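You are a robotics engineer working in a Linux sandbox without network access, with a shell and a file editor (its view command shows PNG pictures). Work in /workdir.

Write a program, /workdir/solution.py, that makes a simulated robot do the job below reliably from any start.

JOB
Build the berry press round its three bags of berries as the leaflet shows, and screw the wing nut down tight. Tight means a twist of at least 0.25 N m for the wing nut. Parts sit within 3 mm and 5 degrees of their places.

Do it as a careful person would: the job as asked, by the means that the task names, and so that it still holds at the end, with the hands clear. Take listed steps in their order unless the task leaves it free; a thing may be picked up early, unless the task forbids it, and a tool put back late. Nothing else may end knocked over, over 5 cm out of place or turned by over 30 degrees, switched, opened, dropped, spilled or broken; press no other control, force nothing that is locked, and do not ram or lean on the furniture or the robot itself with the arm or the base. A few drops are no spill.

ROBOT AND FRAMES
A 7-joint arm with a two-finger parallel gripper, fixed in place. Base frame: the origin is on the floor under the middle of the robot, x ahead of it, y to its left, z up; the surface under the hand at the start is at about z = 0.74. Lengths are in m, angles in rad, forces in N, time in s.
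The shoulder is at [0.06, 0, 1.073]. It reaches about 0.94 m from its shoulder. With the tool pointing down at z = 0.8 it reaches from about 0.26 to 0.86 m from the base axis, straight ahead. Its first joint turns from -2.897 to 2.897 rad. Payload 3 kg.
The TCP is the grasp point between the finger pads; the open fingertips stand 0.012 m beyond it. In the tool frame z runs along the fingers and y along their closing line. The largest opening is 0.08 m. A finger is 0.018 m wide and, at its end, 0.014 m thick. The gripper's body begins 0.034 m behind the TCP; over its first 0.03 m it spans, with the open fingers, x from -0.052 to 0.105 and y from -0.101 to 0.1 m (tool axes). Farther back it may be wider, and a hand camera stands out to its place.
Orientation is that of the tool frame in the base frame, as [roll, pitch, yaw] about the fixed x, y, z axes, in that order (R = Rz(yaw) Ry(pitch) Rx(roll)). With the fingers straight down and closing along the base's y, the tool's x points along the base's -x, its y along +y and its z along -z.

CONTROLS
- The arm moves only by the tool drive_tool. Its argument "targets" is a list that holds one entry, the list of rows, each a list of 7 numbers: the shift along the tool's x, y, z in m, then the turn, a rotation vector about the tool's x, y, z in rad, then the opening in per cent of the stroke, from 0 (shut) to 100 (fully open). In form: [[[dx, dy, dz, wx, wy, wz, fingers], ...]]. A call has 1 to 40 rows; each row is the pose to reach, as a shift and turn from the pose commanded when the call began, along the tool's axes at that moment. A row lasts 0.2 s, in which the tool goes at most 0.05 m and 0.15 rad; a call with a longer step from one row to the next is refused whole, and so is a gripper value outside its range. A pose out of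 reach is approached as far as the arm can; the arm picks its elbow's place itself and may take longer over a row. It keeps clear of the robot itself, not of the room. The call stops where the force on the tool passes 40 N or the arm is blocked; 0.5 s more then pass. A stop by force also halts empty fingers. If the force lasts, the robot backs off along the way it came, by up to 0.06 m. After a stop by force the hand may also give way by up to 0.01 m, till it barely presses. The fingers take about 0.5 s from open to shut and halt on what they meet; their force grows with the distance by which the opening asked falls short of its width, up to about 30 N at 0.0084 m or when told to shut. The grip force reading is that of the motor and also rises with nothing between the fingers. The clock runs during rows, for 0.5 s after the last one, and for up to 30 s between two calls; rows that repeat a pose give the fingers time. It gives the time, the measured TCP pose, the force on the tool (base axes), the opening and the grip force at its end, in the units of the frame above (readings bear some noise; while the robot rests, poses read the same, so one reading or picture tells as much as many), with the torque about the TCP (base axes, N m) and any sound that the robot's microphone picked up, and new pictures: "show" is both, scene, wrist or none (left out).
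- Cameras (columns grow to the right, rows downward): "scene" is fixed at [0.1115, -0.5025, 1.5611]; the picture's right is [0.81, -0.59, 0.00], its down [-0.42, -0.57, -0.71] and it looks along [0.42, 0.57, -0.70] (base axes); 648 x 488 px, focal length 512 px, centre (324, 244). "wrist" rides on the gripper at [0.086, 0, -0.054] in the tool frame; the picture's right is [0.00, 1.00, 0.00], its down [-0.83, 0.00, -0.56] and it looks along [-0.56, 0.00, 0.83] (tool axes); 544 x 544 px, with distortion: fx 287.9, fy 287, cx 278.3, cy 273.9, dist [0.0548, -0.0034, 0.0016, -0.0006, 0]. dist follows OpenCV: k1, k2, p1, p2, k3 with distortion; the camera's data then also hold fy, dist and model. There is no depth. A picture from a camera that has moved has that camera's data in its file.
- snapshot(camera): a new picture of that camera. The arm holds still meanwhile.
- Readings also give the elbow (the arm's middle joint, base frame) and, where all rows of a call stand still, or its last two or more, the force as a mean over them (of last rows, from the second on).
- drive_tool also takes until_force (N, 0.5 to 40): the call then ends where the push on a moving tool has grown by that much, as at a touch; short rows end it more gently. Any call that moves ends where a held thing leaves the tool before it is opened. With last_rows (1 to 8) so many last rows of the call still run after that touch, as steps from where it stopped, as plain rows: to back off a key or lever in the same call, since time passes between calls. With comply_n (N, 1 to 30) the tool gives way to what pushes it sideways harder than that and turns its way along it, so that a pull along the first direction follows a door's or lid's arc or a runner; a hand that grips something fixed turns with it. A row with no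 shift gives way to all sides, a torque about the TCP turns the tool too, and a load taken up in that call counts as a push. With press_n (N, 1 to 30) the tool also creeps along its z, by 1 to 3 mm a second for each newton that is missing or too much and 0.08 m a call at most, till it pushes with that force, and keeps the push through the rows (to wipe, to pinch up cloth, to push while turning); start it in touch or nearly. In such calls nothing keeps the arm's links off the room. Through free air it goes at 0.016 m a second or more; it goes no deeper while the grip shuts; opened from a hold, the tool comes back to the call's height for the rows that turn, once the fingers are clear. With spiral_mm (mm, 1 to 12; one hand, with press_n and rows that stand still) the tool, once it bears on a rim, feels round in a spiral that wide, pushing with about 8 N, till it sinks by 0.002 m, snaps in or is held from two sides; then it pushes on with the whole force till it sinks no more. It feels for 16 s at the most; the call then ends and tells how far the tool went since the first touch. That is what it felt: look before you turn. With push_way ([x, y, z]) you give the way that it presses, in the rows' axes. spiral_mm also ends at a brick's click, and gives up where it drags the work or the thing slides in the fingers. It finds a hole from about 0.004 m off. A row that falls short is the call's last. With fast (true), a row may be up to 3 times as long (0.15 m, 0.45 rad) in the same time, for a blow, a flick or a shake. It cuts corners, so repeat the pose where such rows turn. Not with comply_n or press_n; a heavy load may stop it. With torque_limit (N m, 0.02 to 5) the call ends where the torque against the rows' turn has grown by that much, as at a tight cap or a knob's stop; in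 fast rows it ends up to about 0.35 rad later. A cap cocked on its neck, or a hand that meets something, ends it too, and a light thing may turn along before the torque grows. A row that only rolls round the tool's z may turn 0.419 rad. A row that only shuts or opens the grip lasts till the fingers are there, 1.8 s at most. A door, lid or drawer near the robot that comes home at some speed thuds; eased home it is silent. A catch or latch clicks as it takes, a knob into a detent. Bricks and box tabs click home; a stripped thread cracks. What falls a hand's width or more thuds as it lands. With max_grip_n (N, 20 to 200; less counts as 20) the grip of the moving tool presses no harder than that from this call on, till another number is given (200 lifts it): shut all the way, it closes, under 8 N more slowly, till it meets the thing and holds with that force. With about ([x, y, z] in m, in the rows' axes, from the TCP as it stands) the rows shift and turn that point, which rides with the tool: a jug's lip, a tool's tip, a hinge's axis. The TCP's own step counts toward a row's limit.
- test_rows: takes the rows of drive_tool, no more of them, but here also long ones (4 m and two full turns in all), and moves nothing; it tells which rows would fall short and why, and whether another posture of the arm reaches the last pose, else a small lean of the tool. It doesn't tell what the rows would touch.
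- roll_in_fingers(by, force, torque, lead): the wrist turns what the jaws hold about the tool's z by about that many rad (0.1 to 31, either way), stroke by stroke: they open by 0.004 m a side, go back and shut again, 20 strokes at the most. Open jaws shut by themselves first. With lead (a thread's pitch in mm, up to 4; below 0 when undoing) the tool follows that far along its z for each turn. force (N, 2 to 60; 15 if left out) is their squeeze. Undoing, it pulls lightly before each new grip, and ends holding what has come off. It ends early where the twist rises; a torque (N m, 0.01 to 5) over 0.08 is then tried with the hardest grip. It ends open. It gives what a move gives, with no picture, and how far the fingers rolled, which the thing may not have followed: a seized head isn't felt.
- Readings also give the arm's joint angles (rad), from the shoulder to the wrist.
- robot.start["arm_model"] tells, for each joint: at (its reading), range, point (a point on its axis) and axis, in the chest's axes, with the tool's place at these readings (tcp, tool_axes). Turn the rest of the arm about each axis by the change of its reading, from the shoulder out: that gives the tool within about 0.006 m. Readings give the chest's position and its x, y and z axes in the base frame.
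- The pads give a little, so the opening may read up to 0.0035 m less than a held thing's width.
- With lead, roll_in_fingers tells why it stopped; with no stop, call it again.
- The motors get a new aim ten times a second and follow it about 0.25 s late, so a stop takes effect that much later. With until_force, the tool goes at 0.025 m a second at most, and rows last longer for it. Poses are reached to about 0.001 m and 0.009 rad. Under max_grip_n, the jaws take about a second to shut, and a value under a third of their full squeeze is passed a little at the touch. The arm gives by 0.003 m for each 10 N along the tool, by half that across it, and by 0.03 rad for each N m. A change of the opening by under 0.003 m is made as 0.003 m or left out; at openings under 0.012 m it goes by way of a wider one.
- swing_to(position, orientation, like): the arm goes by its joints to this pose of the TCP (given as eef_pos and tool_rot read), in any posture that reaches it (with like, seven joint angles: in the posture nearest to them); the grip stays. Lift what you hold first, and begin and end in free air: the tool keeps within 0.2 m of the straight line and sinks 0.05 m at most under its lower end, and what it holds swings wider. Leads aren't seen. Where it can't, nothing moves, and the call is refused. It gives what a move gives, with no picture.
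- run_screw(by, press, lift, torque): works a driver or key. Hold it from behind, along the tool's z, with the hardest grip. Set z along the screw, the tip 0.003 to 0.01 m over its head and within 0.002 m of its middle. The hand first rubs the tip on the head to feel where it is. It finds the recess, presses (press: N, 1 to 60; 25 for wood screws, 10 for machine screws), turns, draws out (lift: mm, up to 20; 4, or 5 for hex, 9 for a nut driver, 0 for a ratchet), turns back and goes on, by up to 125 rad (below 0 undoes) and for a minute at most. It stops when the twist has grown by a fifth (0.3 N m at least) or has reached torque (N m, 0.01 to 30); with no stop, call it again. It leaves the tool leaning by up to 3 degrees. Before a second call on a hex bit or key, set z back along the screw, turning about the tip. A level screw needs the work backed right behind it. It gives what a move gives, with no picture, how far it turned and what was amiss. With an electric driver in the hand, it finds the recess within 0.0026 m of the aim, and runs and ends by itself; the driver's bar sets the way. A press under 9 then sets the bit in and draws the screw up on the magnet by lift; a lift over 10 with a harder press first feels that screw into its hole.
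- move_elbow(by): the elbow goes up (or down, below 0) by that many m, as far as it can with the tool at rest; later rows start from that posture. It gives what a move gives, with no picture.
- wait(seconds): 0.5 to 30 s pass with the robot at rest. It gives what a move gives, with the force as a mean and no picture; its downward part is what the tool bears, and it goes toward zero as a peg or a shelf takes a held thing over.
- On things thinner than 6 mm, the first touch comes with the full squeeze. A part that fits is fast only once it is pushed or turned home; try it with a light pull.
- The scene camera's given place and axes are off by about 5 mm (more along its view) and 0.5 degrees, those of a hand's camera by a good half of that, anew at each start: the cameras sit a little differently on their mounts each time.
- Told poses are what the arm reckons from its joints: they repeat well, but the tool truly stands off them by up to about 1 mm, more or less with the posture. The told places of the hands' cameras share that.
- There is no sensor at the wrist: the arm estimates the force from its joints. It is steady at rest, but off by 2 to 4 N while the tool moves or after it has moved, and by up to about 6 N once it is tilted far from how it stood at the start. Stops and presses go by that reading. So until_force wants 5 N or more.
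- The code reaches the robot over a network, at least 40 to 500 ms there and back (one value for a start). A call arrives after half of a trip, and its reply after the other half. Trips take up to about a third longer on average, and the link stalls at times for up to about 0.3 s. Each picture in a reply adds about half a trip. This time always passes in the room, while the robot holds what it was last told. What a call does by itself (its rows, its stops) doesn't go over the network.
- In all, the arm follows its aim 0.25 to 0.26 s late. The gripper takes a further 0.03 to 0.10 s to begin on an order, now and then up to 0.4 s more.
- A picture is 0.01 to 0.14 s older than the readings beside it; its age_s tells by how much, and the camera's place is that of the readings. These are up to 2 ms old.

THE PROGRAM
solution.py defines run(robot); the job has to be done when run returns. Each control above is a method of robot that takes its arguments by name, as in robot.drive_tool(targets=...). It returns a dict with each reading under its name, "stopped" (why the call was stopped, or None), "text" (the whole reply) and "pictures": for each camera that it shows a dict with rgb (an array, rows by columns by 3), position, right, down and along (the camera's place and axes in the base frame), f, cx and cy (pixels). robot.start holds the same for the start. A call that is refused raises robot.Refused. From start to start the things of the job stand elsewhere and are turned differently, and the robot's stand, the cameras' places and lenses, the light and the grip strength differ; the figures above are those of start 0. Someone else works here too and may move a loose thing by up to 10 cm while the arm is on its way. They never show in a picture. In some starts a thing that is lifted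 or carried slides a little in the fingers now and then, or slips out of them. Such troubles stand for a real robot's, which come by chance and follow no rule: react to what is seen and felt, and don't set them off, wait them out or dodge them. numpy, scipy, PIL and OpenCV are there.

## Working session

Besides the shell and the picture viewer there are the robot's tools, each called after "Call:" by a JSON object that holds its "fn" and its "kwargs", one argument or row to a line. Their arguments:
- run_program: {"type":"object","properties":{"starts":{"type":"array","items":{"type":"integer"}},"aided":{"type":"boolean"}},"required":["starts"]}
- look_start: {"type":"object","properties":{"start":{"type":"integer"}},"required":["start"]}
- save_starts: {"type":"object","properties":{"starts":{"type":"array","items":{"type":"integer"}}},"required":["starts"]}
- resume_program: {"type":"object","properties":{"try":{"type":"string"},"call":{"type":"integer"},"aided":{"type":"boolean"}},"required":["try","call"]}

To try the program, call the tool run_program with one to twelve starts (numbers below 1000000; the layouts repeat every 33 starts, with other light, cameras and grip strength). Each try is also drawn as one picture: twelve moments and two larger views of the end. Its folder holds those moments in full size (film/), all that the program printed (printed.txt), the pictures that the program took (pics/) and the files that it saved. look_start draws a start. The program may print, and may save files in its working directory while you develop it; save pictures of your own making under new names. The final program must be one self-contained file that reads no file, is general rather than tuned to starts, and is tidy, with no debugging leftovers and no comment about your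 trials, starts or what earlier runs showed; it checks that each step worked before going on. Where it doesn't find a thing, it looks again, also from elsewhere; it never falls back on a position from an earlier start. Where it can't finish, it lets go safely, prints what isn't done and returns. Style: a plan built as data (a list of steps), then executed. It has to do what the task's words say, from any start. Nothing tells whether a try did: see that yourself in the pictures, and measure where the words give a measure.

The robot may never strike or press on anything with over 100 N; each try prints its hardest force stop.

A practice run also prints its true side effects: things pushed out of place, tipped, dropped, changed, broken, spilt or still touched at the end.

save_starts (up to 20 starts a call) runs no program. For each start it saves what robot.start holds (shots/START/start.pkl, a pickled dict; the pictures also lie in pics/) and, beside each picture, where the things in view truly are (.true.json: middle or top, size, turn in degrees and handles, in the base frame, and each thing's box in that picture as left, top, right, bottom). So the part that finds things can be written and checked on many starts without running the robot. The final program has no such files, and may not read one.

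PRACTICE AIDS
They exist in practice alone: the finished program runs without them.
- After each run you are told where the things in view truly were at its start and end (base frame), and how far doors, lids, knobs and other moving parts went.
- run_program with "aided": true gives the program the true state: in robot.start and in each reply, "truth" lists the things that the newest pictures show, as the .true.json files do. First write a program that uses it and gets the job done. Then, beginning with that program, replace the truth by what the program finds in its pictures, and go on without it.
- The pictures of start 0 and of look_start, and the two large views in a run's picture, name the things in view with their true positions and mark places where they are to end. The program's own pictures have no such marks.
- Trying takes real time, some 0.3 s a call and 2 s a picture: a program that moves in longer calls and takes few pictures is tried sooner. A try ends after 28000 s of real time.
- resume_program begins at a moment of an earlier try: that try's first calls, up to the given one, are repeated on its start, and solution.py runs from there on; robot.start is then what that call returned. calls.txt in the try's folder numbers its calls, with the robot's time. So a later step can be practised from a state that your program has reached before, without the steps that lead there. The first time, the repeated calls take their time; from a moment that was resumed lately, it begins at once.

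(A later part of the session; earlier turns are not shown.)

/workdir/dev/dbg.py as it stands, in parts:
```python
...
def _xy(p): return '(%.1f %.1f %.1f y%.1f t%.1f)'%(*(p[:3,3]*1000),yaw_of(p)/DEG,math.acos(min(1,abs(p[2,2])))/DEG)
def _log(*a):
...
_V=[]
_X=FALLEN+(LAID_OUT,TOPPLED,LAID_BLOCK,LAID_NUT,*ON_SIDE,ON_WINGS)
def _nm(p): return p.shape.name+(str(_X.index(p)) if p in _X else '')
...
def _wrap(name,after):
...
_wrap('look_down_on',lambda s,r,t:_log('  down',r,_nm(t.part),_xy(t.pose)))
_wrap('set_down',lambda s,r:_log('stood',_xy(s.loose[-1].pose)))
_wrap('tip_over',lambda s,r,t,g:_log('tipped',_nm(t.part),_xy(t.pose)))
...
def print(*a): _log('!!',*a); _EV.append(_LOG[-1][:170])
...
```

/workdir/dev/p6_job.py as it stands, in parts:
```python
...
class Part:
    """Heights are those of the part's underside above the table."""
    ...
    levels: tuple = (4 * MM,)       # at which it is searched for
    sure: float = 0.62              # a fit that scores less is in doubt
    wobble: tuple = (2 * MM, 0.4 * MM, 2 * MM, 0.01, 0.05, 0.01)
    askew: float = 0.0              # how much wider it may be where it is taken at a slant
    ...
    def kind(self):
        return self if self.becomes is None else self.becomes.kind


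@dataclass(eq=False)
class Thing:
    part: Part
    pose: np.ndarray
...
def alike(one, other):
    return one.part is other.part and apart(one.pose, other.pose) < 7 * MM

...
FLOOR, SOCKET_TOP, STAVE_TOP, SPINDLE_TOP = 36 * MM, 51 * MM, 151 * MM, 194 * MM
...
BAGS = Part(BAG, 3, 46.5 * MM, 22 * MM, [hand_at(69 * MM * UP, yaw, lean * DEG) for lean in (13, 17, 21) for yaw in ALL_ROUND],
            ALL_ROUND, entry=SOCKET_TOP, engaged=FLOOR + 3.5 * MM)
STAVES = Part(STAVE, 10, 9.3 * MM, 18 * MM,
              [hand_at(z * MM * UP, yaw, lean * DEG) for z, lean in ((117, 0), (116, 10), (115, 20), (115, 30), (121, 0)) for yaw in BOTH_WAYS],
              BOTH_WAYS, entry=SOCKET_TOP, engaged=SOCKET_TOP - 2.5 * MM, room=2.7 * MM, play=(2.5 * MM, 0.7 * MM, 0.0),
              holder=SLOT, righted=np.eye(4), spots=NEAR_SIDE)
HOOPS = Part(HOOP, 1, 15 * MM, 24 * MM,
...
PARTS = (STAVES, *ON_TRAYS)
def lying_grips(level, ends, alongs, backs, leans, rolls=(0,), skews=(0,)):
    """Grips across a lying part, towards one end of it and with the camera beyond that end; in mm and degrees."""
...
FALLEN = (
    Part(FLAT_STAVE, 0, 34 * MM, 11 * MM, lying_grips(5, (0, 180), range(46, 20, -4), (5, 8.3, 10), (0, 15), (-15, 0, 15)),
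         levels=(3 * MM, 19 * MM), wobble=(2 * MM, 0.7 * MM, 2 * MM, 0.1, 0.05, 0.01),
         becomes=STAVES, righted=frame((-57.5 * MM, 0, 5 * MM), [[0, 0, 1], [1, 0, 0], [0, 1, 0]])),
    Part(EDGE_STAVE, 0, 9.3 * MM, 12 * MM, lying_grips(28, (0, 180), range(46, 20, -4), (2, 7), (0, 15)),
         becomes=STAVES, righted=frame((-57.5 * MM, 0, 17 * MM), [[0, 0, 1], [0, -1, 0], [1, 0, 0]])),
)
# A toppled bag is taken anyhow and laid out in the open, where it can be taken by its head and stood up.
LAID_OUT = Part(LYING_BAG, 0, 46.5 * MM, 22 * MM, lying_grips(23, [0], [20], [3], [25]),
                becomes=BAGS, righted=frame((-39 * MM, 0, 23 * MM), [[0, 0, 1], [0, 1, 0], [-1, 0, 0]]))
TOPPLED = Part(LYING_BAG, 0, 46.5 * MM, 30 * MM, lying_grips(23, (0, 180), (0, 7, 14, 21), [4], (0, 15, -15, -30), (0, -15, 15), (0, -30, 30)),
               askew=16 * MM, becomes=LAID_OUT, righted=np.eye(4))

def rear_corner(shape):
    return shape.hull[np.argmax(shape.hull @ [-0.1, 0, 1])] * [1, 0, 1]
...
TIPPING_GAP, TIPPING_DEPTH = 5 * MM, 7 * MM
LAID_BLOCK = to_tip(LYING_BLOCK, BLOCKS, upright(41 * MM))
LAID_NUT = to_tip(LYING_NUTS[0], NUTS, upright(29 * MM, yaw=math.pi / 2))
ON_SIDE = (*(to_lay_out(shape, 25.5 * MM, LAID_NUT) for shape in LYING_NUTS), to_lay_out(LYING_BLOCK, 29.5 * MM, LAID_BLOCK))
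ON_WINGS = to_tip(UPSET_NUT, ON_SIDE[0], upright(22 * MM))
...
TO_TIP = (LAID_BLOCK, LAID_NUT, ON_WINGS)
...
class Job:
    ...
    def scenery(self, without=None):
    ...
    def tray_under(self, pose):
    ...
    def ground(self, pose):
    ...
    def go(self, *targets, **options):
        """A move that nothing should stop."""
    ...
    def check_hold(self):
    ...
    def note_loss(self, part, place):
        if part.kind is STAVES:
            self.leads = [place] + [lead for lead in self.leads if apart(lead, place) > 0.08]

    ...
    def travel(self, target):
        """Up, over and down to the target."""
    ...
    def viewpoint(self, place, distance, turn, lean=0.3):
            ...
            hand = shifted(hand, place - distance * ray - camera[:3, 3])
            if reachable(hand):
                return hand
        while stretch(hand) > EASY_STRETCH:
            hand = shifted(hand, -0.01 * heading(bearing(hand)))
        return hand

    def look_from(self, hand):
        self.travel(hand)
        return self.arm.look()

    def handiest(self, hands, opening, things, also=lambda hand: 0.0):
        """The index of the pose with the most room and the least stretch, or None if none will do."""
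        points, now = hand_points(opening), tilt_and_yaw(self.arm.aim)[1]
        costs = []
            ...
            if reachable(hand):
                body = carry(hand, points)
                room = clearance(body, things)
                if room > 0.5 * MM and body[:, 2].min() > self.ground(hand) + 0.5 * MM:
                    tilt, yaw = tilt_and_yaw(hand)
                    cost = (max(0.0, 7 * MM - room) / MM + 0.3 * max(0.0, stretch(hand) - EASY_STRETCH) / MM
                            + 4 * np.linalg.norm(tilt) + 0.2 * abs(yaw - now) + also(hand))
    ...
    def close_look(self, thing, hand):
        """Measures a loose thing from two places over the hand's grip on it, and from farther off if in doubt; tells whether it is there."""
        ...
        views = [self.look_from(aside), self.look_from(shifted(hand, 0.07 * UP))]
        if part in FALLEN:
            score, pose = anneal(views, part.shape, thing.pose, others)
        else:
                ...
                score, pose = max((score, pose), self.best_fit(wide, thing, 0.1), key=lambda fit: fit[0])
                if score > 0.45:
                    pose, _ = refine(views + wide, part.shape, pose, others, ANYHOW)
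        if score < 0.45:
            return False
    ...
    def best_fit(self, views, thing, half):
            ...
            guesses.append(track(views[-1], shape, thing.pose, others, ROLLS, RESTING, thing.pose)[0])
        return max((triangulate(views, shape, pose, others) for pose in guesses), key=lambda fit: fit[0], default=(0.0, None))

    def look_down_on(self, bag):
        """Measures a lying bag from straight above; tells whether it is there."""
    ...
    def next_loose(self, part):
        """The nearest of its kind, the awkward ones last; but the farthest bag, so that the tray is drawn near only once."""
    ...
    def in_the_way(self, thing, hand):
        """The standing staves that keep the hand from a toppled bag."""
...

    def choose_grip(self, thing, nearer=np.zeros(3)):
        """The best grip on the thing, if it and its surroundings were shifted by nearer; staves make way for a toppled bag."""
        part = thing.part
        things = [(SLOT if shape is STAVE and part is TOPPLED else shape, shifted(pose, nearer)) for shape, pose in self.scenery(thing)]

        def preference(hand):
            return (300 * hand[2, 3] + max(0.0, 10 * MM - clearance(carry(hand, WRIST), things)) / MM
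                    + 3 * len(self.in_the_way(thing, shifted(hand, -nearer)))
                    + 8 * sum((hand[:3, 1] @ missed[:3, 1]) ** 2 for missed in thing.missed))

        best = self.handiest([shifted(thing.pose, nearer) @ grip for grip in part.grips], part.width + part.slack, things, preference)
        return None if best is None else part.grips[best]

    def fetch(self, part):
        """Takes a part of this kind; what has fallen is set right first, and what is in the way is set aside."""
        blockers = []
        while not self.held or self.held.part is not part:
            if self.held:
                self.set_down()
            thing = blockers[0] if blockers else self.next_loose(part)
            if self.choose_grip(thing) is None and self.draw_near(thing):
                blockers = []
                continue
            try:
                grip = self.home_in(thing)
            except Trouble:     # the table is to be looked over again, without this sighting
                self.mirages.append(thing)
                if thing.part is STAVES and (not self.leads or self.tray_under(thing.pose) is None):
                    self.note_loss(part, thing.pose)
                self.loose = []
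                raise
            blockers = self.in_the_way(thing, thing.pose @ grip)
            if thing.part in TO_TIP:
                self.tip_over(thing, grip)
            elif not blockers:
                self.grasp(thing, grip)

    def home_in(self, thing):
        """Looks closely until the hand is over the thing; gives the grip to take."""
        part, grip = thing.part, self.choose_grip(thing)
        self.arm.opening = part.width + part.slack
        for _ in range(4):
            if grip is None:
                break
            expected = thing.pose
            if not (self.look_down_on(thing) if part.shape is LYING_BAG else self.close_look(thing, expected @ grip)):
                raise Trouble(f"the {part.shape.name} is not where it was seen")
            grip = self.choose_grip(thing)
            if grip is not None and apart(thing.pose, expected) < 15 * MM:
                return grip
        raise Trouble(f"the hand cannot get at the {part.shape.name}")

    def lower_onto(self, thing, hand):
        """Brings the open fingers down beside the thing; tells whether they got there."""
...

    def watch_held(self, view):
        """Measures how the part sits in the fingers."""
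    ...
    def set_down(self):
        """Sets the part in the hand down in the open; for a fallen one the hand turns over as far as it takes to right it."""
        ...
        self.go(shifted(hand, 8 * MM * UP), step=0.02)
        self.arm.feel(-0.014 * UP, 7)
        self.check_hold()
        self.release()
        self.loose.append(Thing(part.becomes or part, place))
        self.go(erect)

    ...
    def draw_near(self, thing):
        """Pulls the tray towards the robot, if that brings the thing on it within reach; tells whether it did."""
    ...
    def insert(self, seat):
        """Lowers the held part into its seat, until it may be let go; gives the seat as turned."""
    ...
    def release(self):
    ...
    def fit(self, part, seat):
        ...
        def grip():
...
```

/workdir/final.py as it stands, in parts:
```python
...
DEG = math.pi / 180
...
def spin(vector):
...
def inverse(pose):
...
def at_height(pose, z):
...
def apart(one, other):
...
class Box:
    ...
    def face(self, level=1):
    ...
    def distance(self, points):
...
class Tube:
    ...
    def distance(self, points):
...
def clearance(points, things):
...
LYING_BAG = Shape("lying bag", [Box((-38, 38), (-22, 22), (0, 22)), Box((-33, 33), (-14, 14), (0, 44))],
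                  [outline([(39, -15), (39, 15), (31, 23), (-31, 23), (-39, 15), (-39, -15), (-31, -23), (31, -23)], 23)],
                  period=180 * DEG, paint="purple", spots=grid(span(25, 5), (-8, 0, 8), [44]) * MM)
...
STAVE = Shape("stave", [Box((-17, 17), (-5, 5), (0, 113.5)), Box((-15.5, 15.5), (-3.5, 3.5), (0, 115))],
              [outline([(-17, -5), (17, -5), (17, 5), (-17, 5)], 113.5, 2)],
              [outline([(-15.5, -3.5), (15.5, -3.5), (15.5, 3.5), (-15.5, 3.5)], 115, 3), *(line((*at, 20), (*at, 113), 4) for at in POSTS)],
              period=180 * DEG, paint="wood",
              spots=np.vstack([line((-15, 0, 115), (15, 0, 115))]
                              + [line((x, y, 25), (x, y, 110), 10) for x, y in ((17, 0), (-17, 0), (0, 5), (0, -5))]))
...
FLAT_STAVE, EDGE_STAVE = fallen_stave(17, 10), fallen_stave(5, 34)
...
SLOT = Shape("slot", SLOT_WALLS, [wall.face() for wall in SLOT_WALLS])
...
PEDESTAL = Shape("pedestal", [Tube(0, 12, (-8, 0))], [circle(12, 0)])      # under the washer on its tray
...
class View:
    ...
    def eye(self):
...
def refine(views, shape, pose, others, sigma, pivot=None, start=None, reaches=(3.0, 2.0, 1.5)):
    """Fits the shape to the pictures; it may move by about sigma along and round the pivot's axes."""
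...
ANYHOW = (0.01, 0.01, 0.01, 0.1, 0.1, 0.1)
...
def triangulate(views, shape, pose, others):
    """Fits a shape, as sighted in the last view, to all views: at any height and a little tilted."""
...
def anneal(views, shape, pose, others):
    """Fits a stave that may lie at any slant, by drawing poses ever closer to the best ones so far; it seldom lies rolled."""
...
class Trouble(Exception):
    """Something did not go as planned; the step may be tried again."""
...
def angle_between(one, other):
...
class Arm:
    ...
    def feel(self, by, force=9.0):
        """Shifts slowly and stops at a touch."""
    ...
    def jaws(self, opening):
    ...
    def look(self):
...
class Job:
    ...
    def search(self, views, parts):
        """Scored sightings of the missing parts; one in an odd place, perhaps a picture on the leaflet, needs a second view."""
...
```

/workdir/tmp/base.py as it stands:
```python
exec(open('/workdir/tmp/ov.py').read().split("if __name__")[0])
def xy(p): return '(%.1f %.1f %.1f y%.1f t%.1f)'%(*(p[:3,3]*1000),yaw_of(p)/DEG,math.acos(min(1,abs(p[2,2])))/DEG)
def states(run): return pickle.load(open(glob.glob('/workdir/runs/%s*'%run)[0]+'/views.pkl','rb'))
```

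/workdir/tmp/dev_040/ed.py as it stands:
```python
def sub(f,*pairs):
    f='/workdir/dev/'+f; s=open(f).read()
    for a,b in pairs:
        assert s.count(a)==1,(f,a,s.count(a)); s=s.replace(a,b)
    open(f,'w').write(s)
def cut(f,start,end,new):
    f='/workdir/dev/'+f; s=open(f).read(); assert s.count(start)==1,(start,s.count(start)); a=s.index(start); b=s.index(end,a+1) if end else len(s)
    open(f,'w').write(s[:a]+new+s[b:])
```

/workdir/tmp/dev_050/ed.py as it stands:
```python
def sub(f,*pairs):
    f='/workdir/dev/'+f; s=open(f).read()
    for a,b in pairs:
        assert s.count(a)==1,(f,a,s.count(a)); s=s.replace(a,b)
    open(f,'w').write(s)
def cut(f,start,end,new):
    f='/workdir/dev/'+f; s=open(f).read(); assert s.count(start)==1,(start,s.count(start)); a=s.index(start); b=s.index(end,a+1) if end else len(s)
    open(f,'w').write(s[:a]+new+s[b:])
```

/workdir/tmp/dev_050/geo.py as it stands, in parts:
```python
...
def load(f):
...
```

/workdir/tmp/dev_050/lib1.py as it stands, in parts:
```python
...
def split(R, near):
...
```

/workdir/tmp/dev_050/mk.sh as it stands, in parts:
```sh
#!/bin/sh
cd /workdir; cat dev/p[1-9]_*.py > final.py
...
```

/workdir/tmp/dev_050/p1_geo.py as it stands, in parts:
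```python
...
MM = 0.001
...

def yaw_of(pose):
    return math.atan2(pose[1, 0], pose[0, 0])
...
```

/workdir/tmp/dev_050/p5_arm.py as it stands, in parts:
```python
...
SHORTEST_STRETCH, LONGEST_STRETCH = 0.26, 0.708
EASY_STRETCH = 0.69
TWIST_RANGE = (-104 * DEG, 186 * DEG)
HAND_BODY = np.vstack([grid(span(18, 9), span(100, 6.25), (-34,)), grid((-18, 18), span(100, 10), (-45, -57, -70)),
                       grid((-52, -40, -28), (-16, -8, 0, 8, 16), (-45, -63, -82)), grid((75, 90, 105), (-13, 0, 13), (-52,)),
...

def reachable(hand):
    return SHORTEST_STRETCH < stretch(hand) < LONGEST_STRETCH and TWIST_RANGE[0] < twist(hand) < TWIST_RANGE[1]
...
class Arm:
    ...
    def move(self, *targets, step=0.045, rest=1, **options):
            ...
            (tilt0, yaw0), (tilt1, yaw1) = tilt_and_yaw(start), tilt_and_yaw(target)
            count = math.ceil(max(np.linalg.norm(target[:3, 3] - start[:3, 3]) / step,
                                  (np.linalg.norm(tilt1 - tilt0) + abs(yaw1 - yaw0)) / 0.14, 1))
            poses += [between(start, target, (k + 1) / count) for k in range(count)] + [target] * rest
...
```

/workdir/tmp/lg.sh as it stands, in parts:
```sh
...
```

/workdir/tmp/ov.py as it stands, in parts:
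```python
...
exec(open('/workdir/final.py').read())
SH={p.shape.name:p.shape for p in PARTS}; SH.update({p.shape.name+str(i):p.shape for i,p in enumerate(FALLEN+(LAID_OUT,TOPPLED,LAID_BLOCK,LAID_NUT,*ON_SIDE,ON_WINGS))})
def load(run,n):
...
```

```bash
cd /workdir; W=170 tmp/lg.sh 055_start4 66 110; tmp/lg.sh 055_start4 74 92 all
```

```text
[69 180s] tri bag 0.70 (667.8 465.1 744.2 y-0.0 t0.6)
[69 180s] tri bag 0.19 (684.5 468.6 735.0 y0.0 t2.6)
[69 180s] close True bag (667.4 464.3 744.0 y-0.0 t0.0) hand (668.1 464.4 882.9 y10.0 t13.0)
[77 193s] !! DROP bag up 10 aside 0
[80 201s] track bag held 0.72 n 134 [-1.1 -0.2 8.7] [ 0.5 -0.7 0.1]
[80 201s] held (-17.4 -0.8 75.5 y10.3 t13.7)
[80 201s] track pan 0.91 n 637 [ 0.1 0.3 -0. ] [-0. 0. 0.]
[82 203s] track pan 0.88 n 514 [-0.3 0.1 0. ] [ 0. 0. -0.]
[84 205s] stop {'until_force': 9.0} [0.6346, 0.145, 0.8578] F [-0.1, -1.7, 1.0] T [0.16, -0.07, 0.04] gap 0.0444 row 11: touch
[87 212s] track bag held 0.71 n 135 [-1. 0.1 2.7] [ 0.4 -0.1 0.1]
[87 212s] held (-18.5 -1.2 78.2 y10.3 t13.8)
[87 212s] track pan 0.90 n 640 [ 0.4 -0.5 -0. ] [-0. -0. 0.1]
[88 212s] stop {} [0.6353, 0.1444, 0.8782] F [0.7, -0.6, 0.3] T [0.13, -0.09, 0.09] gap 0.0 row 9: the held thing left the tool
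[88 214s] !! stand bag 2 between the ribs: the bag slipped out of the fingers
[96 234s] tri bag 0.74 (675.4 375.0 744.3 y-0.0 t0.2)
[96 234s] close True bag (675.5 374.4 744.0 y-0.0 t0.0) hand (668.7 461.7 964.1 y-122.5 t0.2)
[100 239s] tri bag 0.74 (675.3 374.7 745.3 y-0.0 t0.2)
[100 239s] tri bag 0.20 (664.3 372.0 764.3 y-0.0 t0.9)
[100 239s] close True bag (675.7 375.0 744.0 y-0.0 t0.0) hand (675.7 374.6 883.0 y-129.9 t13.1)
[106 251s] track bag held 0.69 n 128 [ 1.1 -0.4 -0.8] [-0. 0.6 -0. ]
[106 251s] held (-13.8 -0.3 66.7 y-129.3 t12.4)
[106 251s] track pan 0.82 n 646 [-0.2 0.1 0. ] [-0. -0. -0.1]
[107 251s] stop {} [0.6399, 0.1454, 0.8962] F [0.4, -1.1, 1.3] T [0.05, -0.04, 0.01] gap 0.0464 row 9: the force on the tool passed its limit at 45 N (the readings are fr
[107 254s] !! stand bag 2 between the ribs: the arm was stopped: row 9: the force on the tool passed its limit at 45 N (the readings are from after the stop)
[109 256s] track bag held 0.66 n 127 [ 0.3 -0. -1.2] [-0.9 2.4 -0.2]
[109 256s] held (-10.7 0.8 65.9 y-129.7 t10.1)
[109 256s] track pan 0.83 n 640 [ 0.3 -0.1 -0. ] [-0. -0. 0.2]
[110 256s] stop {} [0.6412, 0.1451, 0.8934] F [0.0, -0.9, 1.4] T [0.05, -0.04, -0.12] gap 0.0472 row 9: the force on the tool passed its limit at 46 N (the readings are f
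[110 259s] !! stand bag 2 between the ribs: the arm was stopped: row 9: the force on the tool passed its limit at 46 N (the readings are from after the stop)
74 189.4  n2 last[0,0,0,0,0,0,0.0] -> [668.1,464.2,812.8] rpy[-0.1,-13,-170.0] F[-1.2,-0.7,0.0] T[0.14,-0.13,-0.16] gap 0.0464 
75 190.5  n2 last[2.2,-0,-9.3,-0,-0,0,0.0] -> [667.7,464.4,822.7] rpy[-0.1,-13,-170.0] F[-0.6,-0.6,-1.3] T[0.09,0.07,-0.25] gap 0.0464 
76 191.5  n2 last[0,0,0,0,0,0,64.4] -> [667.8,464.4,822.8] rpy[-0.1,-13,-170.0] F[-0.6,-0.6,-0.1] T[0.07,0.08,-0.24] gap 0.0512 
77 192.7  n2 last[0,0,0,0,0,0,0.0] -> [667.7,464.4,822.9] rpy[-0.3,-13,-170.0] F[-0.2,-1.1,0.4] T[0.18,-0.07,-0.14] gap 0.0452 
78 193.7  n2 last[3.5,-0,-15,0,0,0,0.0] -> [667.7,464,837.8] rpy[-0.3,-13,-170.0] F[0.3,-0.3,-0.5] T[-0.11,0.04,-0.27] gap 0.0452 
79 200.6  n31 last[-44.3,309.5,-199.6,-35.3,-0,152.7,0.0] -> [634.7,144.5,1023.2] rpy[0.2,-13.1,33.3] F[0.4,-1.2,-0.6] T[0.21,0,-0.07] gap 0.0452 
81 203.4  n9 last[-34.1,0.5,142.4,-0.6,0.7,-0.2,0.0] -> [635.7,145.7,876.9] rpy[-0.4,-13.7,33.4] F[1.4,-1.9,-1.1] T[0.14,0.14,-0.27] gap 0.0444 
83 205.1  n4 last[0.8,0.6,0.2,0,0,0,0.0] -> [634.4,145.5,876.5] rpy[-0.4,-13.7,33.4] F[0.7,-1.6,-0.4] T[0.27,-0.1,-0.06] gap 0.0444 
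84 207.9  n11 last[-6.2,-0.2,25.3,0,-0,0,0.0] {'until_force': 9.0} -> [634.6,145,857.8] rpy[-0.4,-13.8,33.4] F[-0.1,-1.7,1.0] T[0.16,-0.07,0.04] gap 0.0444 stopped in row 11: the force on the tool cha
85 209.2  n3 last[4.4,0.2,-18.2,0,0,0,0.0] -> [634.5,145.1,876.4] rpy[-0.4,-13.7,33.4] F[0.9,-1,-1.9] T[0.15,0.09,-0.38] gap 0.0444 
86 211.6  n9 last[36.2,1.1,-150.7,-0,-0,0,0.0] -> [634.7,145.3,1031.7] rpy[-0.4,-13.7,33.4] F[0.9,-0.2,-1.7] T[-0.05,0.18,0.07] gap 0.0444 
88 214.2  n9 last[-35.9,-2,147.9,-0.4,0.1,-0.2,0.0] -> [635.3,144.4,878.2] rpy[-1.1,-14,33.5] F[0.7,-0.6,0.3] T[0.13,-0.09,0.09] gap 0.0000 stopped in row 9: the held thing left the tool; the commande
89 218.9  n19 last[-147,237.7,-67.8,-16.2,-1.5,71.4,85.6] -> [638.1,430,912.3] rpy[0.3,-12.9,-40.1] F[0.5,-1,0.3] T[0.15,-0.18,-0.14] gap 0.0680 
91 221.1  n7 last[-6.8,45.1,29,-0.1,0,-0,85.6] -> [666.8,464,882.9] rpy[0.3,-12.9,-40.0] F[0.2,-1.5,0.0] T[0.23,-0.33,-0.17] gap 0.0680 
```

```bash
cd /workdir; python tmp/ov.py 055_start4 tmp/o.png 106r 109r; python - <<'E'
import cv2
im=cv2.imread('/workdir/tmp/o.png'); cv2.imwrite('/workdir/tmp/o.png',cv2.resize(im,None,fx=0.75,fy=0.75,interpolation=cv2.INTER_AREA))
E
```

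```text
(no output)
```

View /workdir/tmp/o.png

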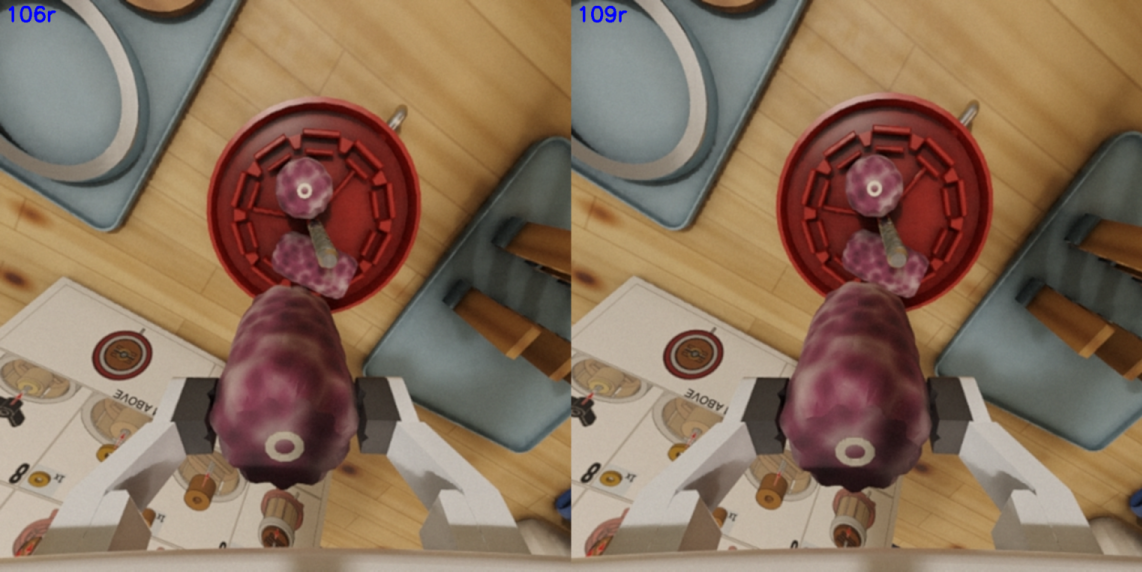

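```bash
cd /workdir; ls runs | wc -l; grep -l "left the tool" runs/*/calls.txt | wc -l; grep -h "left the tool" runs/051*/calls.txt | cut -c1-330 | head -3; head -c 600 runs/051_start138/calls.txt; cat tmp/cl.py | head -30
```

```text
146
0
1 7.4 s drive_tool
2 8.0 s snapshot
3 11.8 s drive_tool
4 12.3 s snapshot
5 16.3 s drive_tool
6 16.8 s snapshot
7 31.4 s drive_tool
8 32.0 s snapshot
9 37.4 s drive_tool
10 37.9 s snapshot
11 43.5 s drive_tool
12 44.0 s snapshot
13 47.5 s drive_tool
14 48.0 s snapshot
15 53.4 s drive_tool
16 54.0 s snapshot
17 59.8 s drive_tool
18 60.4 s snapshot
19 65.5 s drive_tool
20 69.1 s drive_tool
21 76.8 s drive_tool
22 78.3 s drive_tool
23 80.2 s drive_tool
24 84.0 s drive_tool
25 84.6 s snapshot
26 92.0 s drive_tool
27 92.5 s snapshot
28 96.4 s drive_tool
29 96.9 s snapshot
30 100.8 s drive_tool
31 1exec(open('/workdir/tmp/base.py').read())
_M=states('049')[0]['mount']
def pics(run):
    d=glob.glob('/workdir/runs/%s*'%run)[0]
    return {int(f.split('/')[-1].split('_')[0]):f for f in glob.glob(d+'/pics/*_wrist.png')}
def cview(run,n,gap=0.04):
    f=pics(run)[n]; pic=json.load(open(f[:-3]+'json')); pic['rgb']=cv2.imread(f)[...,::-1].copy()
    cam=frame(pic['position'],Rotation.from_matrix(np.column_stack([pic[k] for k in('right','down','along')])).as_matrix())
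    m=frame((0.086,0,-0.054),Rotation.from_matrix(np.array([[0,1,0],[-0.83,0,-0.56],[-0.56,0,0.83]]).T).as_matrix())
    return View(pic,cam@inverse(m),m,gap)
def contact(run,ns,out,cols=4,scale=0.7):
    ims=[]
    for n in ns:
        im=cv2.imread(pics(run)[n]); cv2.putText(im,str(n),(8,30),0,1,(255,0,0),2); ims.append(im)
    sheet(ims,out,cols,scale)
def calls(run):
    d=glob.glob('/workdir/runs/%s*'%run)[0]
    return [(int(l.split()[0]),float(l.split()[1]),l.split()[3]) for l in open(d+'/calls.txt') if l.strip()]
def call_of(run):
    P=[n for n in sorted(pics(run)) if n>0]; S=[c[0] for c in calls(run) if c[2]=='snapshot']
    assert len(P)==len(S),(len(P),len(S))
    return dict(zip(P,S))
```

```bash
cd /workdir; python - <<'E'
import glob,re,collections
rows=[]
for d in sorted(glob.glob('runs/*_start*')):
    try: L=open(d+'/log.txt').read().split('\n')
    except: continue
    last=''; grip=None
    A={int(l.split()[0]):l for l in open(d+'/all.txt') if l.strip()} if glob.glob(d+'/all.txt') else {}
    for i,l in enumerate(L):
        if 'left the tool' in l and 'DROP' not in ''.join(L[max(0,i-2):i+2]):
            n=int(re.match(r'\[(\d+)',l).group(1)); p=re.search(r'\[([-\d.]+), ([-\d.]+), ([-\d.]+)\]',l)
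            nm=re.search(r'the (\w+ ?\w*) slipped',''.join(L[i:i+3]))
            g=None
            for k in range(n-1,0,-1):
                if k in A and re.search(r'n2 last\[-?0.0, -?0.0, -?0.0, -?0.0, -?0.0, -?0.0, 0.0\]',A[k]): g=[float(x) for x in re.search(r'-> \[([-\d.]+), ([-\d.]+), ([-\d.]+)\]',A[k]).groups()]; break
            if g and p:
                q=[float(x)*1000 for x in p.groups()]
                rows.append('%s %s ^%.0f >%.0f'%(d[5:].replace('start',''),nm.group(1) if nm else '?',q[2]-g[2],((q[0]-g[0])**2+(q[1]-g[1])**2)**.5))
print(len(rows),'; '.join(rows))
E
grep -c slipped runs/0{27,32,37,40,51}*/printed.txt | awk -F: '{s+=$2;n++} END{print s,n}'; cat runs/0{27,32,37,40,51}*/printed.txt | grep -o "the [a-z ]* slipped" | sort | uniq -c
```

```text
36 021_3 stave ^147 >12; 021_6 stave ^24 >0; 021_6 stave ^25 >1; 022_10 bag ^25 >0; 022_19 hoop ^25 >1; 027_23 washer ^127 >0; 027_25 board ^137 >1; 027_26 bag ^140 >1; 027_26 nut ^36 >1; 027_26 nut ^25 >1; 027_27 stave ^26 >1; 027_32 bag ^138 >0; 027_32 stave ^25 >1; 032_105 stave ^25 >0; 037_119 stave ^25 >0; 037_120 bag ^25 >0; 037_120 nut ^132 >1; 037_122 stave ^149 >19; 037_123 stave ^25 >1; 040_126 stave ^132 >1; 040_129 stave ^25 >0; 040_130 stave ^25 >0; 040_130 board ^145 >12; 040_130 washer ^26 >1; 040_134 stave ^25 >0; 040_136 nut ^138 >0; 055_10 washer ^25 >0; 055_12 stave ^138 >0; 055_12 stave ^24 >1; 055_2 stave ^25 >0; 055_2 stave ^25 >0; 055_2 stave ^25 >0; 055_3 stave ^24 >0; 055_4 bag ^55 >322; 055_6 fallen stave ^25 >1; 055_6 hoop ^24 >1
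23 60
      4 the bag slipped
      1 the board slipped
      2 the hoop slipped
      3 the nut slipped
     12 the stave slipped
      1 the washer slipped
```

```bash
cd /workdir; cp -r dev tmp/dev_055; python - <<'E'
import sys; sys.path.insert(0,'dev')
from ed import *
sub('p1_geo.py',('''def yaw_of(pose):''','''def unit(vector):
    return vector / np.linalg.norm(vector)


def yaw_of(pose):'''))
sub('p5_arm.py',
('''EASY_STRETCH = 0.69
''','''EASY_STRETCH = 0.69
SINKING = 0.016     # per row: slow enough for an unforeseen touch to be harmless
'''),
('''def reachable(hand):''','''def wrist_room(hand, things):
    """How far the wrist and the end of the forearm, which is taken as a row of balls, stay from the things."""
    along = hand[:3, 2]
    bend = hand[:3, 3] - 0.207 * along
    side = unit(np.cross(along, SHOULDER - bend))
    centre = bend + 0.088 * np.cross(side, along)
    balls = centre + grid(span(0.06, 0.03), (0.0, 0.05, 0.1, 0.15)) @ [side, unit(SHOULDER + 0.2 * UP - centre)]
    return min(clearance(carry(hand, WRIST), things), clearance(balls, things) - 0.055)


def reachable(hand):'''),
('''np.linalg.norm(target[:3, 3] - start[:3, 3]) / step,
''','''np.linalg.norm(target[:3, 3] - start[:3, 3]) / step, (start[2, 3] - target[2, 3]) / SINKING,
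'''))
sub('p6_job.py',
('''    sure: float = 0.62              # a fit that scores less is in doubt
''','''    least: float = 0.45             # a fit that scores less is none
    sure: float = 0.62              # a fit that scores less is in doubt
'''),
('one.part is other.part and apart','one.part.shape is other.part.shape and apart'),
('engaged=FLOOR + 3.5 * MM','engaged=FLOOR + 6 * MM'),
('''              holder=SLOT, righted''','''              least=0.56, holder=SLOT, righted'''),
('''         levels=(3 * MM, 19 * MM), wobble''','''         levels=(3 * MM, 19 * MM), least=0.56, wobble'''),
('''(2, 7), (0, 15)),
         becomes=STAVES''','''(2, 7), (0, 15)),
         least=0.56, becomes=STAVES'''),
('''# A toppled bag is taken anyhow''','''# A fallen stave that cannot be taken so as to stand it up is taken anyhow and laid out in the open.
ROUGH_GRIPS = lying_grips(17, (0, 180), span(48, 16), (-2, 3, 8.3), span(30, 15), (0, -15, 15), (0, -20, 20))
AWKWARD = tuple(Part(part.shape, 0, 9.3 * MM, 42 * MM, ROUGH_GRIPS, least=part.least, askew=32 * MM, becomes=part, righted=np.eye(4))
                for part in FALLEN)
# A toppled bag is taken anyhow'''),
('''def rear_corner(shape):''','''def grip_frame(thing):
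    """The frame in which the thing's grips are given; that of an awkward stave is level across, however it lies rolled."""
    if thing.part not in AWKWARD:
        return thing.pose
    along = thing.pose[:3, 0]
    across = unit(np.cross(UP, along))
    middle = carry(thing.pose, thing.part.shape.hull.mean(0))
    return frame(middle, np.column_stack([along, across, np.cross(along, across)])) @ upright(z=-17 * MM)


def rear_corner(shape):'''),
('''    def look_from(self, hand):
        self.travel(hand)
''','''    def look_from(self, hand):
        """Takes a picture from this pose, or from as much higher as the hand needs room."""
        things = self.scenery()
        while min(clearance(carry(hand, hand_points(self.arm.opening)), things), wrist_room(hand, things)) < 12 * MM:
            hand = shifted(hand, 0.01 * UP)
        self.travel(hand)
'''),
('''            if reachable(hand):
                body = carry(hand, points)
                room = clearance(body, things)
                if room > 0.5 * MM and body[:, 2].min() > self.ground(hand) + 0.5 * MM:
''','''            body = carry(hand, points)
            if body[:, 2].min() > self.ground(hand) + 0.5 * MM and reachable(hand):
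                room = clearance(body, things)
                if room > 0.5 * MM:
'''),
('''        if part in FALLEN:
            score, pose = anneal''','''        if part in FALLEN + AWKWARD:
            score, pose = anneal'''),
('''                if score > 0.45:
                    pose, _ = refine(views + wide, part.shape, pose, others, ANYHOW)
        if score < 0.45:''','''                if score > part.least:
                    pose, _ = refine(views + wide, part.shape, pose, others, ANYHOW)
        if score < part.least:'''),
('''        return max((triangulate(views, shape, pose, others) for pose in guesses), key=lambda fit: fit[0], default=(0.0, None))
''','''        fits = [triangulate(views, shape, pose, others) for pose in guesses]
        return max((fit for fit in fits if fit[1][2, 3] > TABLE - 8 * MM), key=lambda fit: fit[0], default=(0.0, None))
'''),
)
cut('p6_job.py','    def choose_grip(self','    def fetch(self','''    def choose_grip(self, thing, nearer=np.zeros(3)):
        """The hand's best pose for taking the thing, if it and its surroundings were shifted by nearer.

        Staves make way for a toppled bag. A fallen stave with no good grip counts as awkward from then on.
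        """
        part = thing.part
        things = [(SLOT if shape is STAVE and part is TOPPLED else shape, shifted(pose, nearer)) for shape, pose in self.scenery(thing)]

        def preference(hand):
            room = min(wrist_room(hand, things), clearance(carry(shifted(hand, 0.02 * UP), hand_points(part.width + part.slack)), things) + 9 * MM)
            if room < 2 * MM:
                return math.inf
            return (300 * hand[2, 3] + max(0.0, 10 * MM - room) / MM + 3 * len(self.in_the_way(thing, shifted(hand, -nearer)))
                    + 8 * sum((hand[:3, 1] @ missed[:3, 1]) ** 2 for missed in thing.missed))

        hands = shifted(grip_frame(thing), nearer) @ np.array(part.grips)
        best = self.handiest(hands, part.width + part.slack, things, preference)
        if best is None and part in FALLEN:
            thing.part = AWKWARD[FALLEN.index(part)]
            return self.choose_grip(thing, nearer)
        return None if best is None else hands[best]

''')
E
grep -n "grip" dev/p6_job.py | sed -n 1,200p | grep -v "^.*lying_grips" | cut -c1-170 | tail -42
```

```text
10:    grips: list             # poses of the hand in the part's frame
99:def grip_frame(thing):
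100:    """The frame in which the thing's grips are given; that of an awkward stave is level across, however it lies rolled."""
121:    grips = [hand_at((rear_corner(shape)[2] - 8 * MM) * UP, yaw + math.pi / 2) for yaw in BOTH_WAYS]
122:    return Part(shape, 0, width, 16 * MM, grips, becomes=becomes, righted=shape.barrel.pose @ becomes.shape.barrel.back, spots=MIDDLE)
431:        """Measures a loose thing from two places over the hand's grip on it, and from farther off if in doubt; tells whether it is there."""
475:        view = self.look_from(shifted(bag @ LAID_OUT.grips[0], 0.05 * UP))
496:    def choose_grip(self, thing, nearer=np.zeros(3)):
499:        Staves make way for a toppled bag. A fallen stave with no good grip counts as awkward from then on.
511:        hands = shifted(grip_frame(thing), nearer) @ np.array(part.grips)
515:            return self.choose_grip(thing, nearer)
525:            if self.choose_grip(thing) is None and self.draw_near(thing):
529:                grip = self.home_in(thing)
536:            blockers = self.in_the_way(thing, thing.pose @ grip)
538:                self.tip_over(thing, grip)
540:                self.grasp(thing, grip)
543:        """Looks closely until the hand is over the thing; gives the grip to take."""
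544:        part, grip = thing.part, self.choose_grip(thing)
547:            if grip is None:
550:            if not (self.look_down_on(thing) if part.shape is LYING_BAG else self.close_look(thing, expected @ grip)):
552:            grip = self.choose_grip(thing)
553:            if grip is not None and apart(thing.pose, expected) < 15 * MM:
554:                return grip
568:    def grasp(self, thing, grip):
569:        part, hand = thing.part, thing.pose @ grip
584:    def tip_over(self, thing, grip):
588:        if self.lower_onto(thing, thing.pose @ grip):
589:            self.go(*(thing.pose @ shifted(grip, by) for by in arc), step=2 * MM, rest=0)
609:                hands += [place @ upright(yaw=end) @ LAID_OUT.grips[0] for end in BOTH_WAYS]
675:        distance = next((pull for pull in pulls if self.choose_grip(thing, -pull * tray[:3, 0]) is not None), None)
839:        """Looks at the nut from above, the wrist wound back; gives the hand's pose for the next grip."""
840:        def grip():
841:            return max((self.pan @ nut.pose @ grip for grip in nut.part.grips), key=lambda hand: twist(hand) * reachable(hand))
844:            above = shifted(grip(), 0.03 * UP)
855:                    return grip()
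859:        """Runs the nut down by half turns, with a look before each new grip, and tightens it."""
```

```bash
cd /workdir; python - <<'E'
import sys; sys.path.insert(0,'dev')
from ed import *
sub('p6_job.py',
('''            room = min(wrist_room(hand, things), clearance(carry(shifted(hand, 0.02 * UP), hand_points(part.width + part.slack)), things) + 9 * MM)
            if room < 2 * MM:
                return math.inf
''','''            room = wrist_room(hand, things)
            if min(room, clearance(carry(hand, hand_points(part.opening)) + 0.02 * UP, things)) < MM:      # the pan overhangs its feet
                return math.inf
'''),
('self.handiest(hands, part.width + part.slack, things, preference)','self.handiest(hands, part.opening, things, preference)'),
('''        return self if self.becomes is None else self.becomes.kind
''','''        return self if self.becomes is None else self.becomes.kind

    @property
    def opening(self):
        return self.width + self.slack
'''),
('''        if part.kind is STAVES:
            self.watch_held(self.arm.look())''','''        if part is STAVES or part in FALLEN:
            self.watch_held(self.arm.look())'''),
('''        self.arm.feel(-0.014 * UP, 7)
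        self.check_hold()
        self.release()
        self.loose.append(Thing(part.becomes or part, place))
''','''        self.arm.feel(-(14 * MM + part.askew / 2) * UP, 7)
        self.check_hold()
        self.release()
        self.loose.append(Thing(part.becomes or part, place))
        if part in AWKWARD:     # it may have turned in the jaws, so it is looked for anew
            self.note_loss(part, place)
            self.loose = []
'''),
)
cut('p6_job.py','    def fetch(self','    def watch_held(self','''    def fetch(self, part):
        """Takes a part of this kind; what has fallen is set right first, and what is in the way is set aside."""
        blockers = []
        for _ in range(20):
            if self.held and self.held.part is part:
                return
            if self.held:
                self.set_down()
            thing = blockers[0] if blockers else self.next_loose(part)
            if self.choose_grip(thing) is None and self.draw_near(thing):
                blockers = []
                continue
            try:
                hand = self.home_in(thing)
            except Trouble:     # the table is to be looked over again, without this sighting
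                self.mirages.append(thing)
                if thing.part.kind is STAVES and (not self.leads or thing.part is STAVES and self.tray_under(thing.pose) is None):
                    self.note_loss(part, thing.pose)
                self.loose = []
                raise
            blockers = self.in_the_way(thing, hand)
            if thing.part in TO_TIP:
                self.tip_over(thing, hand)
            elif not blockers:
                self.grasp(thing, hand)
        raise Trouble(f"the {part.shape.name} cannot be set right")

    def home_in(self, thing):
        """Looks closely until the hand is over the thing; gives the hand's pose for the grip."""
        hand, name = self.choose_grip(thing), thing.part.shape.name
        for _ in range(4):
            if hand is None or len(thing.missed) > 2:
                break
            expected, self.arm.opening = thing.pose, thing.part.opening
            if not (self.look_down_on(thing) if thing.part.shape is LYING_BAG else self.close_look(thing, hand)):
                raise Trouble(f"the {name} is not where it was seen")
            hand = self.choose_grip(thing)
            if hand is not None and apart(thing.pose, expected) < 15 * MM:
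                return hand
        raise Trouble(f"the hand cannot get at the {name}")

    def lower_onto(self, thing, hand):
        """Brings the open fingers down beside the thing; tells whether they got there."""
        above = carry(thing.pose, thing.part.shape.hull)[:, 2].max() - carry(hand, hand_points(0.0))[:, 2].min() + 6 * MM
        self.arm.opening = thing.part.opening
        if angle_between(hand, self.arm.aim) > 10 * DEG or apart(hand, self.arm.aim) > 0.02:
            self.travel(shifted(hand, max(above, 0.07) * UP))
        self.go(at_height(hand, self.arm.aim[2, 3]), shifted(hand, above * UP), step=0.02)
        self.arm.centre(np.zeros(3), hand[:3, 3])
        if apart(self.arm.pose, hand) < 3 * MM:
            self.arm.feel((hand[2, 3] - self.arm.pose[2, 3]) * UP, 10)
        return self.arm.pose[2, 3] - hand[2, 3] < 3 * MM

    def grasp(self, thing, hand):
        part = thing.part
        lowered = self.lower_onto(thing, hand)
        if lowered:
            self.arm.jaws(0.0)
        if not (lowered and -3.5 * MM < self.arm.gap - part.width < 3.5 * MM + part.askew):
            self.arm.jaws(part.opening)
            self.go(shifted(self.arm.aim, 0.05 * UP), step=0.02)
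            thing.missed += (hand,)
            raise Trouble(f"the fingers missed the {part.shape.name}")
        self.loose.remove(thing)
        self.taken_from, self.mirages = grip_frame(thing), []
        self.held = Thing(part, inverse(at_height(hand, self.arm.pose[2, 3])) @ self.taken_from)
        if part.holder and self.tray_under(thing.pose) is not None and all(apart(thing.pose, pose) > 0.04 for _, pose in self.holders):
            self.holders.append((part.holder, thing.pose))
        self.go(shifted(self.arm.aim, 0.025 * UP), step=0.01, rest=0)

    def tip_over(self, thing, hand):
        """Leads the part's upper rear corner along an arc about its front edge, until it falls onto its next face."""
        lever = rear_corner(thing.part.shape) * [2, 0, 1] - TIPPING_DEPTH * UP
        arc = [spin([0, angle, 0]) @ lever - lever + (TIPPING_GAP, 0, 0) for angle in np.arange(0, 65, 8) * DEG]
        if self.lower_onto(thing, hand):
            self.go(*(shifted(hand, thing.pose[:3, :3] @ by) for by in arc), step=2 * MM, rest=0)
        self.go(shifted(self.arm.aim, 0.05 * UP), step=0.02)
        thing.part, thing.pose = thing.part.becomes, thing.pose @ thing.part.righted

''')
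sub('dbg.py',("_X=FALLEN+(LAID_OUT,TOPPLED,LAID_BLOCK,LAID_NUT,*ON_SIDE,ON_WINGS)","_X=FALLEN+(LAID_OUT,TOPPLED,LAID_BLOCK,LAID_NUT,*ON_SIDE,ON_WINGS,*AWKWARD)"),
("_wrap('set_down',lambda s,r:_log('stood',_xy(s.loose[-1].pose)))","_wrap('set_down',lambda s,r:_log('stood',_xy(s.loose[-1].pose) if s.loose else _xy(s.leads[0])))\n_wrap('grasp',lambda s,r,t,h:_log('  took',_nm(t.part),_xy(h),'gap %.1f'%(s.arm.gap/MM)))"))
s=open('tmp/ov.py').read().replace('*ON_SIDE,ON_WINGS))','*ON_SIDE,ON_WINGS,*AWKWARD))'); open('tmp/ov.py','w').write(s)
E
dev/mk.sh; grep -n "ON_WINGS" dev/res2.py tmp/*.py | cut -c1-80
cat > tmp/feas.py <<'E'
exec(open('/workdir/tmp/base.py').read())
import time
P={**{p.shape.name:p for p in PARTS},**{p.shape.name+str(i):p for i,p in enumerate(FALLEN+(LAID_OUT,TOPPLED,LAID_BLOCK,LAID_NUT,*ON_SIDE,ON_WINGS,*AWKWARD))}}
class A: pass
def job(run,n):
    st=[v for v in states(run) if v['n']<=n][-1]; j=Job.__new__(Job); j.arm=A(); j.arm.aim=j.arm.pose=st['hand']; j.arm.gap=j.arm.opening=0.045; j.arm.mount=st['mount']
    T=lambda L:[Thing(P[n],p) for n,p in L]
    j.pan,j.trays,j.loose,j.built,j.held=st['pan'],st['trays'],T(st['loose']),T(st['built']),None
    j.holders=[({'slot':SLOT,'pedestal':PEDESTAL}[n],p) for n,p in st['more']['holders']]; j.mirages=[]; j.leads=st['more'].get('leads',[])
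    return j
def show(j,t):
    t0=time.time(); h=j.choose_grip(t)
    print(t.part.shape.name,'AWK' if t.part in AWKWARD else '',xy(t.pose),'->',None if h is None else xy(h)+' room %.1f wrist %.1f'%(clearance(carry(h,hand_points(t.part.opening)),j.scenery(t))/MM,wrist_room(h,j.scenery(t))/MM),'%.1fs'%(time.time()-t0))
if __name__=='__main__':
    for run,n,pose in (('055_start11',406,upright(0.4863,0.2619,0.740,66.4*DEG)),('055_start12',360,None),('055_start3',413,None)):
        j=job(run,n)
        if pose is not None: j.loose=[Thing(FALLEN[0],pose)]
        for t in j.loose:
            if t.part in FALLEN: show(j,t)
E
export OMP_NUM_THREADS=1; python tmp/feas.py
```

```text
tmp/exp_lib.py:5:    f=[(s,Thing(p,q)) for p in (parts or (NUTS,*ON_SIDE[:3],ON_
tmp/n3.py:4:for p in (LAID_BLOCK,LAID_NUT,*ON_SIDE,ON_WINGS): print(p.shape.name
tmp/n3.py:7:    for k,p in enumerate((*ON_SIDE,ON_WINGS,NUTS,BLOCKS)):
tmp/ov.py:5:SH={p.shape.name:p.shape for p in PARTS}; SH.update({p.shape.name+st
fallen stave AWK (486.3 261.9 740.0 y66.4 t0.0) -> None 0.2s
fallen stave  (701.6 252.9 753.9 y70.9 t12.0) -> (696.1 228.9 763.6 y-109.1 t19.3) room 9.8 wrist 11.4 0.3s
fallen stave  (432.0 550.5 745.2 y5.3 t2.4) -> (385.0 546.2 773.3 y-174.7 t2.4) room 8.8 wrist 100.4 0.3s
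fallen stave AWK (528.0 541.4 758.2 y9.3 t46.8) -> (544.4 540.4 759.7 y-170.7 t0.0) room 8.5 wrist 78.1 3.7s
fallen stave AWK (529.8 526.1 749.3 y9.6 t43.3) -> (543.3 540.2 760.1 y-170.4 t1.6) room 7.1 wrist 77.1 3.6s
fallen stave  (422.8 650.0 743.1 y6.2 t2.6) -> (457.9 653.8 771.5 y6.2 t2.6) room 13.4 wrist 97.4 0.2s
```

```bash
cd /workdir; export OMP_NUM_THREADS=1; tmp/lg.sh 055_start12 358 365 all; grep "^36[12] " runs/055_start12/all.txt | grep -o "J\[.*\]"; python - <<'E'
exec(open('/workdir/tmp/feas.py').read().split("if __name__")[0])
j=job('055_start12',360); t=j.loose[0]; t.pose=anneal([load('055_start12',n)[0] for n in (358,360)],FLAT_STAVE,t.pose,j.scenery(t))[1]
h=j.choose_grip(t); print(np.round(h,3)); print(np.round(t.pose,3))
for z in (0.7893,h[2,3]):
    g=at_height(h,z); pts=carry(g,hand_points(0.045))
    for s,p in j.scenery(t):
        for so in s.solids:
            d=so.distance(carry(inverse(p),pts))
            if d.min()<0.025: print(z,s.name,'%.1f'%(d.min()/MM),np.round(hand_points(0.045)[d.argmin()]/MM))
    print('wrist',wrist_room(g,j.scenery(t)),clearance(carry(g,WRIST),j.scenery(t)))
E
cat runs/055_start12/../055_start12/pics/000_wrist.json | head -c 300; python -c "
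import pickle,glob
s=pickle.load(open(glob.glob('/workdir/shots/*/start.pkl')[0],'rb')); print(s['arm_model'])" | cut -c1-1500
```

```text
359 788.9  n7 last[6.2,-52.7,28.4,0,0,0,56.2] -> [696,228.9,833.4] rpy[-15.1,12.1,70.9] F[1.3,-0.6,0.9] T[0.14,-0.04,-0.04] gap 0.0450 
361 792.7  n7 last[9.5,-6.7,35,11.5,-14.6,-1.4,56.2] -> [693,227.7,796.6] rpy[-4.2,26.6,69.6] F[0.2,-0.4,0.2] T[0.07,0.06,0.11] gap 0.0450 
362 794.9  n15 last[16,-2.2,31.9,0,0,-0,56.2] {'until_force': 10} -> [693.6,228.5,789.3] rpy[-4.2,26.1,69.9] F[0.9,-0.1,1.9] T[0.14,0.04,0.13] gap 0.0450 stopped in row 7: the force on the tool change
363 796.2  n2 last[0,0,0,0,0,0,56.2] -> [693.4,228.4,789.6] rpy[-3.8,26.2,70.3] F[3,2.2,2.4] T[-0.1,0.21,0.26] gap 0.0450 
364 797.9  n4 last[-22.4,3.1,-44.6,0,0,0,56.2] -> [693.4,227.8,838.7] rpy[-3.9,26.5,70.0] F[1.1,-1.3,1.0] T[0.35,-0.01,0.16] gap 0.0450 
365 800.8  n7 last[-9.7,46.3,-19.2,0,0,-0,56.2] -> [648.8,244.6,874.4] rpy[-4.1,21.2,71.0] F[1.2,-2.8,-1.2] T[0.38,0.19,0.06] gap 0.0450 stopped in row 7: the force on the tool passed its limit at 
J[-0.22, 0.82, 0.55, 1.86, 0.14, 0.38, -1.21]
J[-0.2, 0.83, 0.53, 1.84, 0.13, 0.38, -1.21]
[[-0.327 -0.945 -0.019  0.691]
 [-0.943  0.327 -0.055  0.223]
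 [ 0.058  0.    -0.998  0.754]
 [ 0.     0.     0.     1.   ]]
[[ 0.32  -0.947 -0.007  0.701]
 [ 0.925  0.314 -0.212  0.253]
 [ 0.203  0.062  0.977  0.753]
 [ 0.     0.     0.     1.   ]]
wrist 0.05285175145186432 0.0683597977774877
0.7544007790150679 pan 16.4 [105.  13. -52.]
0.7544007790150679 tray 14.1 [-9. 36.  3.]
wrist 0.026714729430310453 0.06830564718100739
{"position": [0.3844, -0.1187, 1.0749], "right": [-0.0013, 1.0, -0.0005], "down": [0.8273, 0.0013, 0.5618], "along": [0.5618, 0.0004, -0.8273], "f": 287.9, "cx": 278.3, "cy": 273.9, "fy": 287.0, "dist": [0.0548, -0.0034, 0.0016, -0.0006, 0], "model": "radial", "age_s": 0.117}{'at': [0.08919, -0.18815, -0.24766, 2.30925, -0.05393, 1.01561, -0.12549], 'range': [[-2.86234, 2.86234], [-1.72788, 1.72788], [-2.86234, 2.86234], [0.10472, 3.03687], [-2.86234, 2.86234], [-0.57596, 3.12414], [-3.64774, 2.07694]], 'point': [[0.06, 0.0, 0.0], [0.06, 0.0, 0.0], [0.0011, -0.0053, 0.3104], [0.0812, -0.0184, 0.3254], [0.4475, -0.0691, 0.1929], [0.4475, -0.0691, 0.1929], [0.5347, -0.0802, 0.0859]], 'axis': [[0.0, 0.0, 1.0], [-0.0891, 0.996, 0.0], [-0.1863, -0.0167, 0.9824], [0.1533, 0.9871, 0.0458], [0.843, -0.1065, -0.5273], [0.1253, 0.9921, 0.0], [-0.0002, 0.0, -1.0]], 'slides': [False, False, False, False, False, False, False], 'tcp': [0.5347, -0.0802, -0.0141], 'tool_axes': [[-1.0, 0.0001, 0.0002], [0.0001, 1.0, 0.0], [-0.0002, 0.0, -1.0]]}
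```

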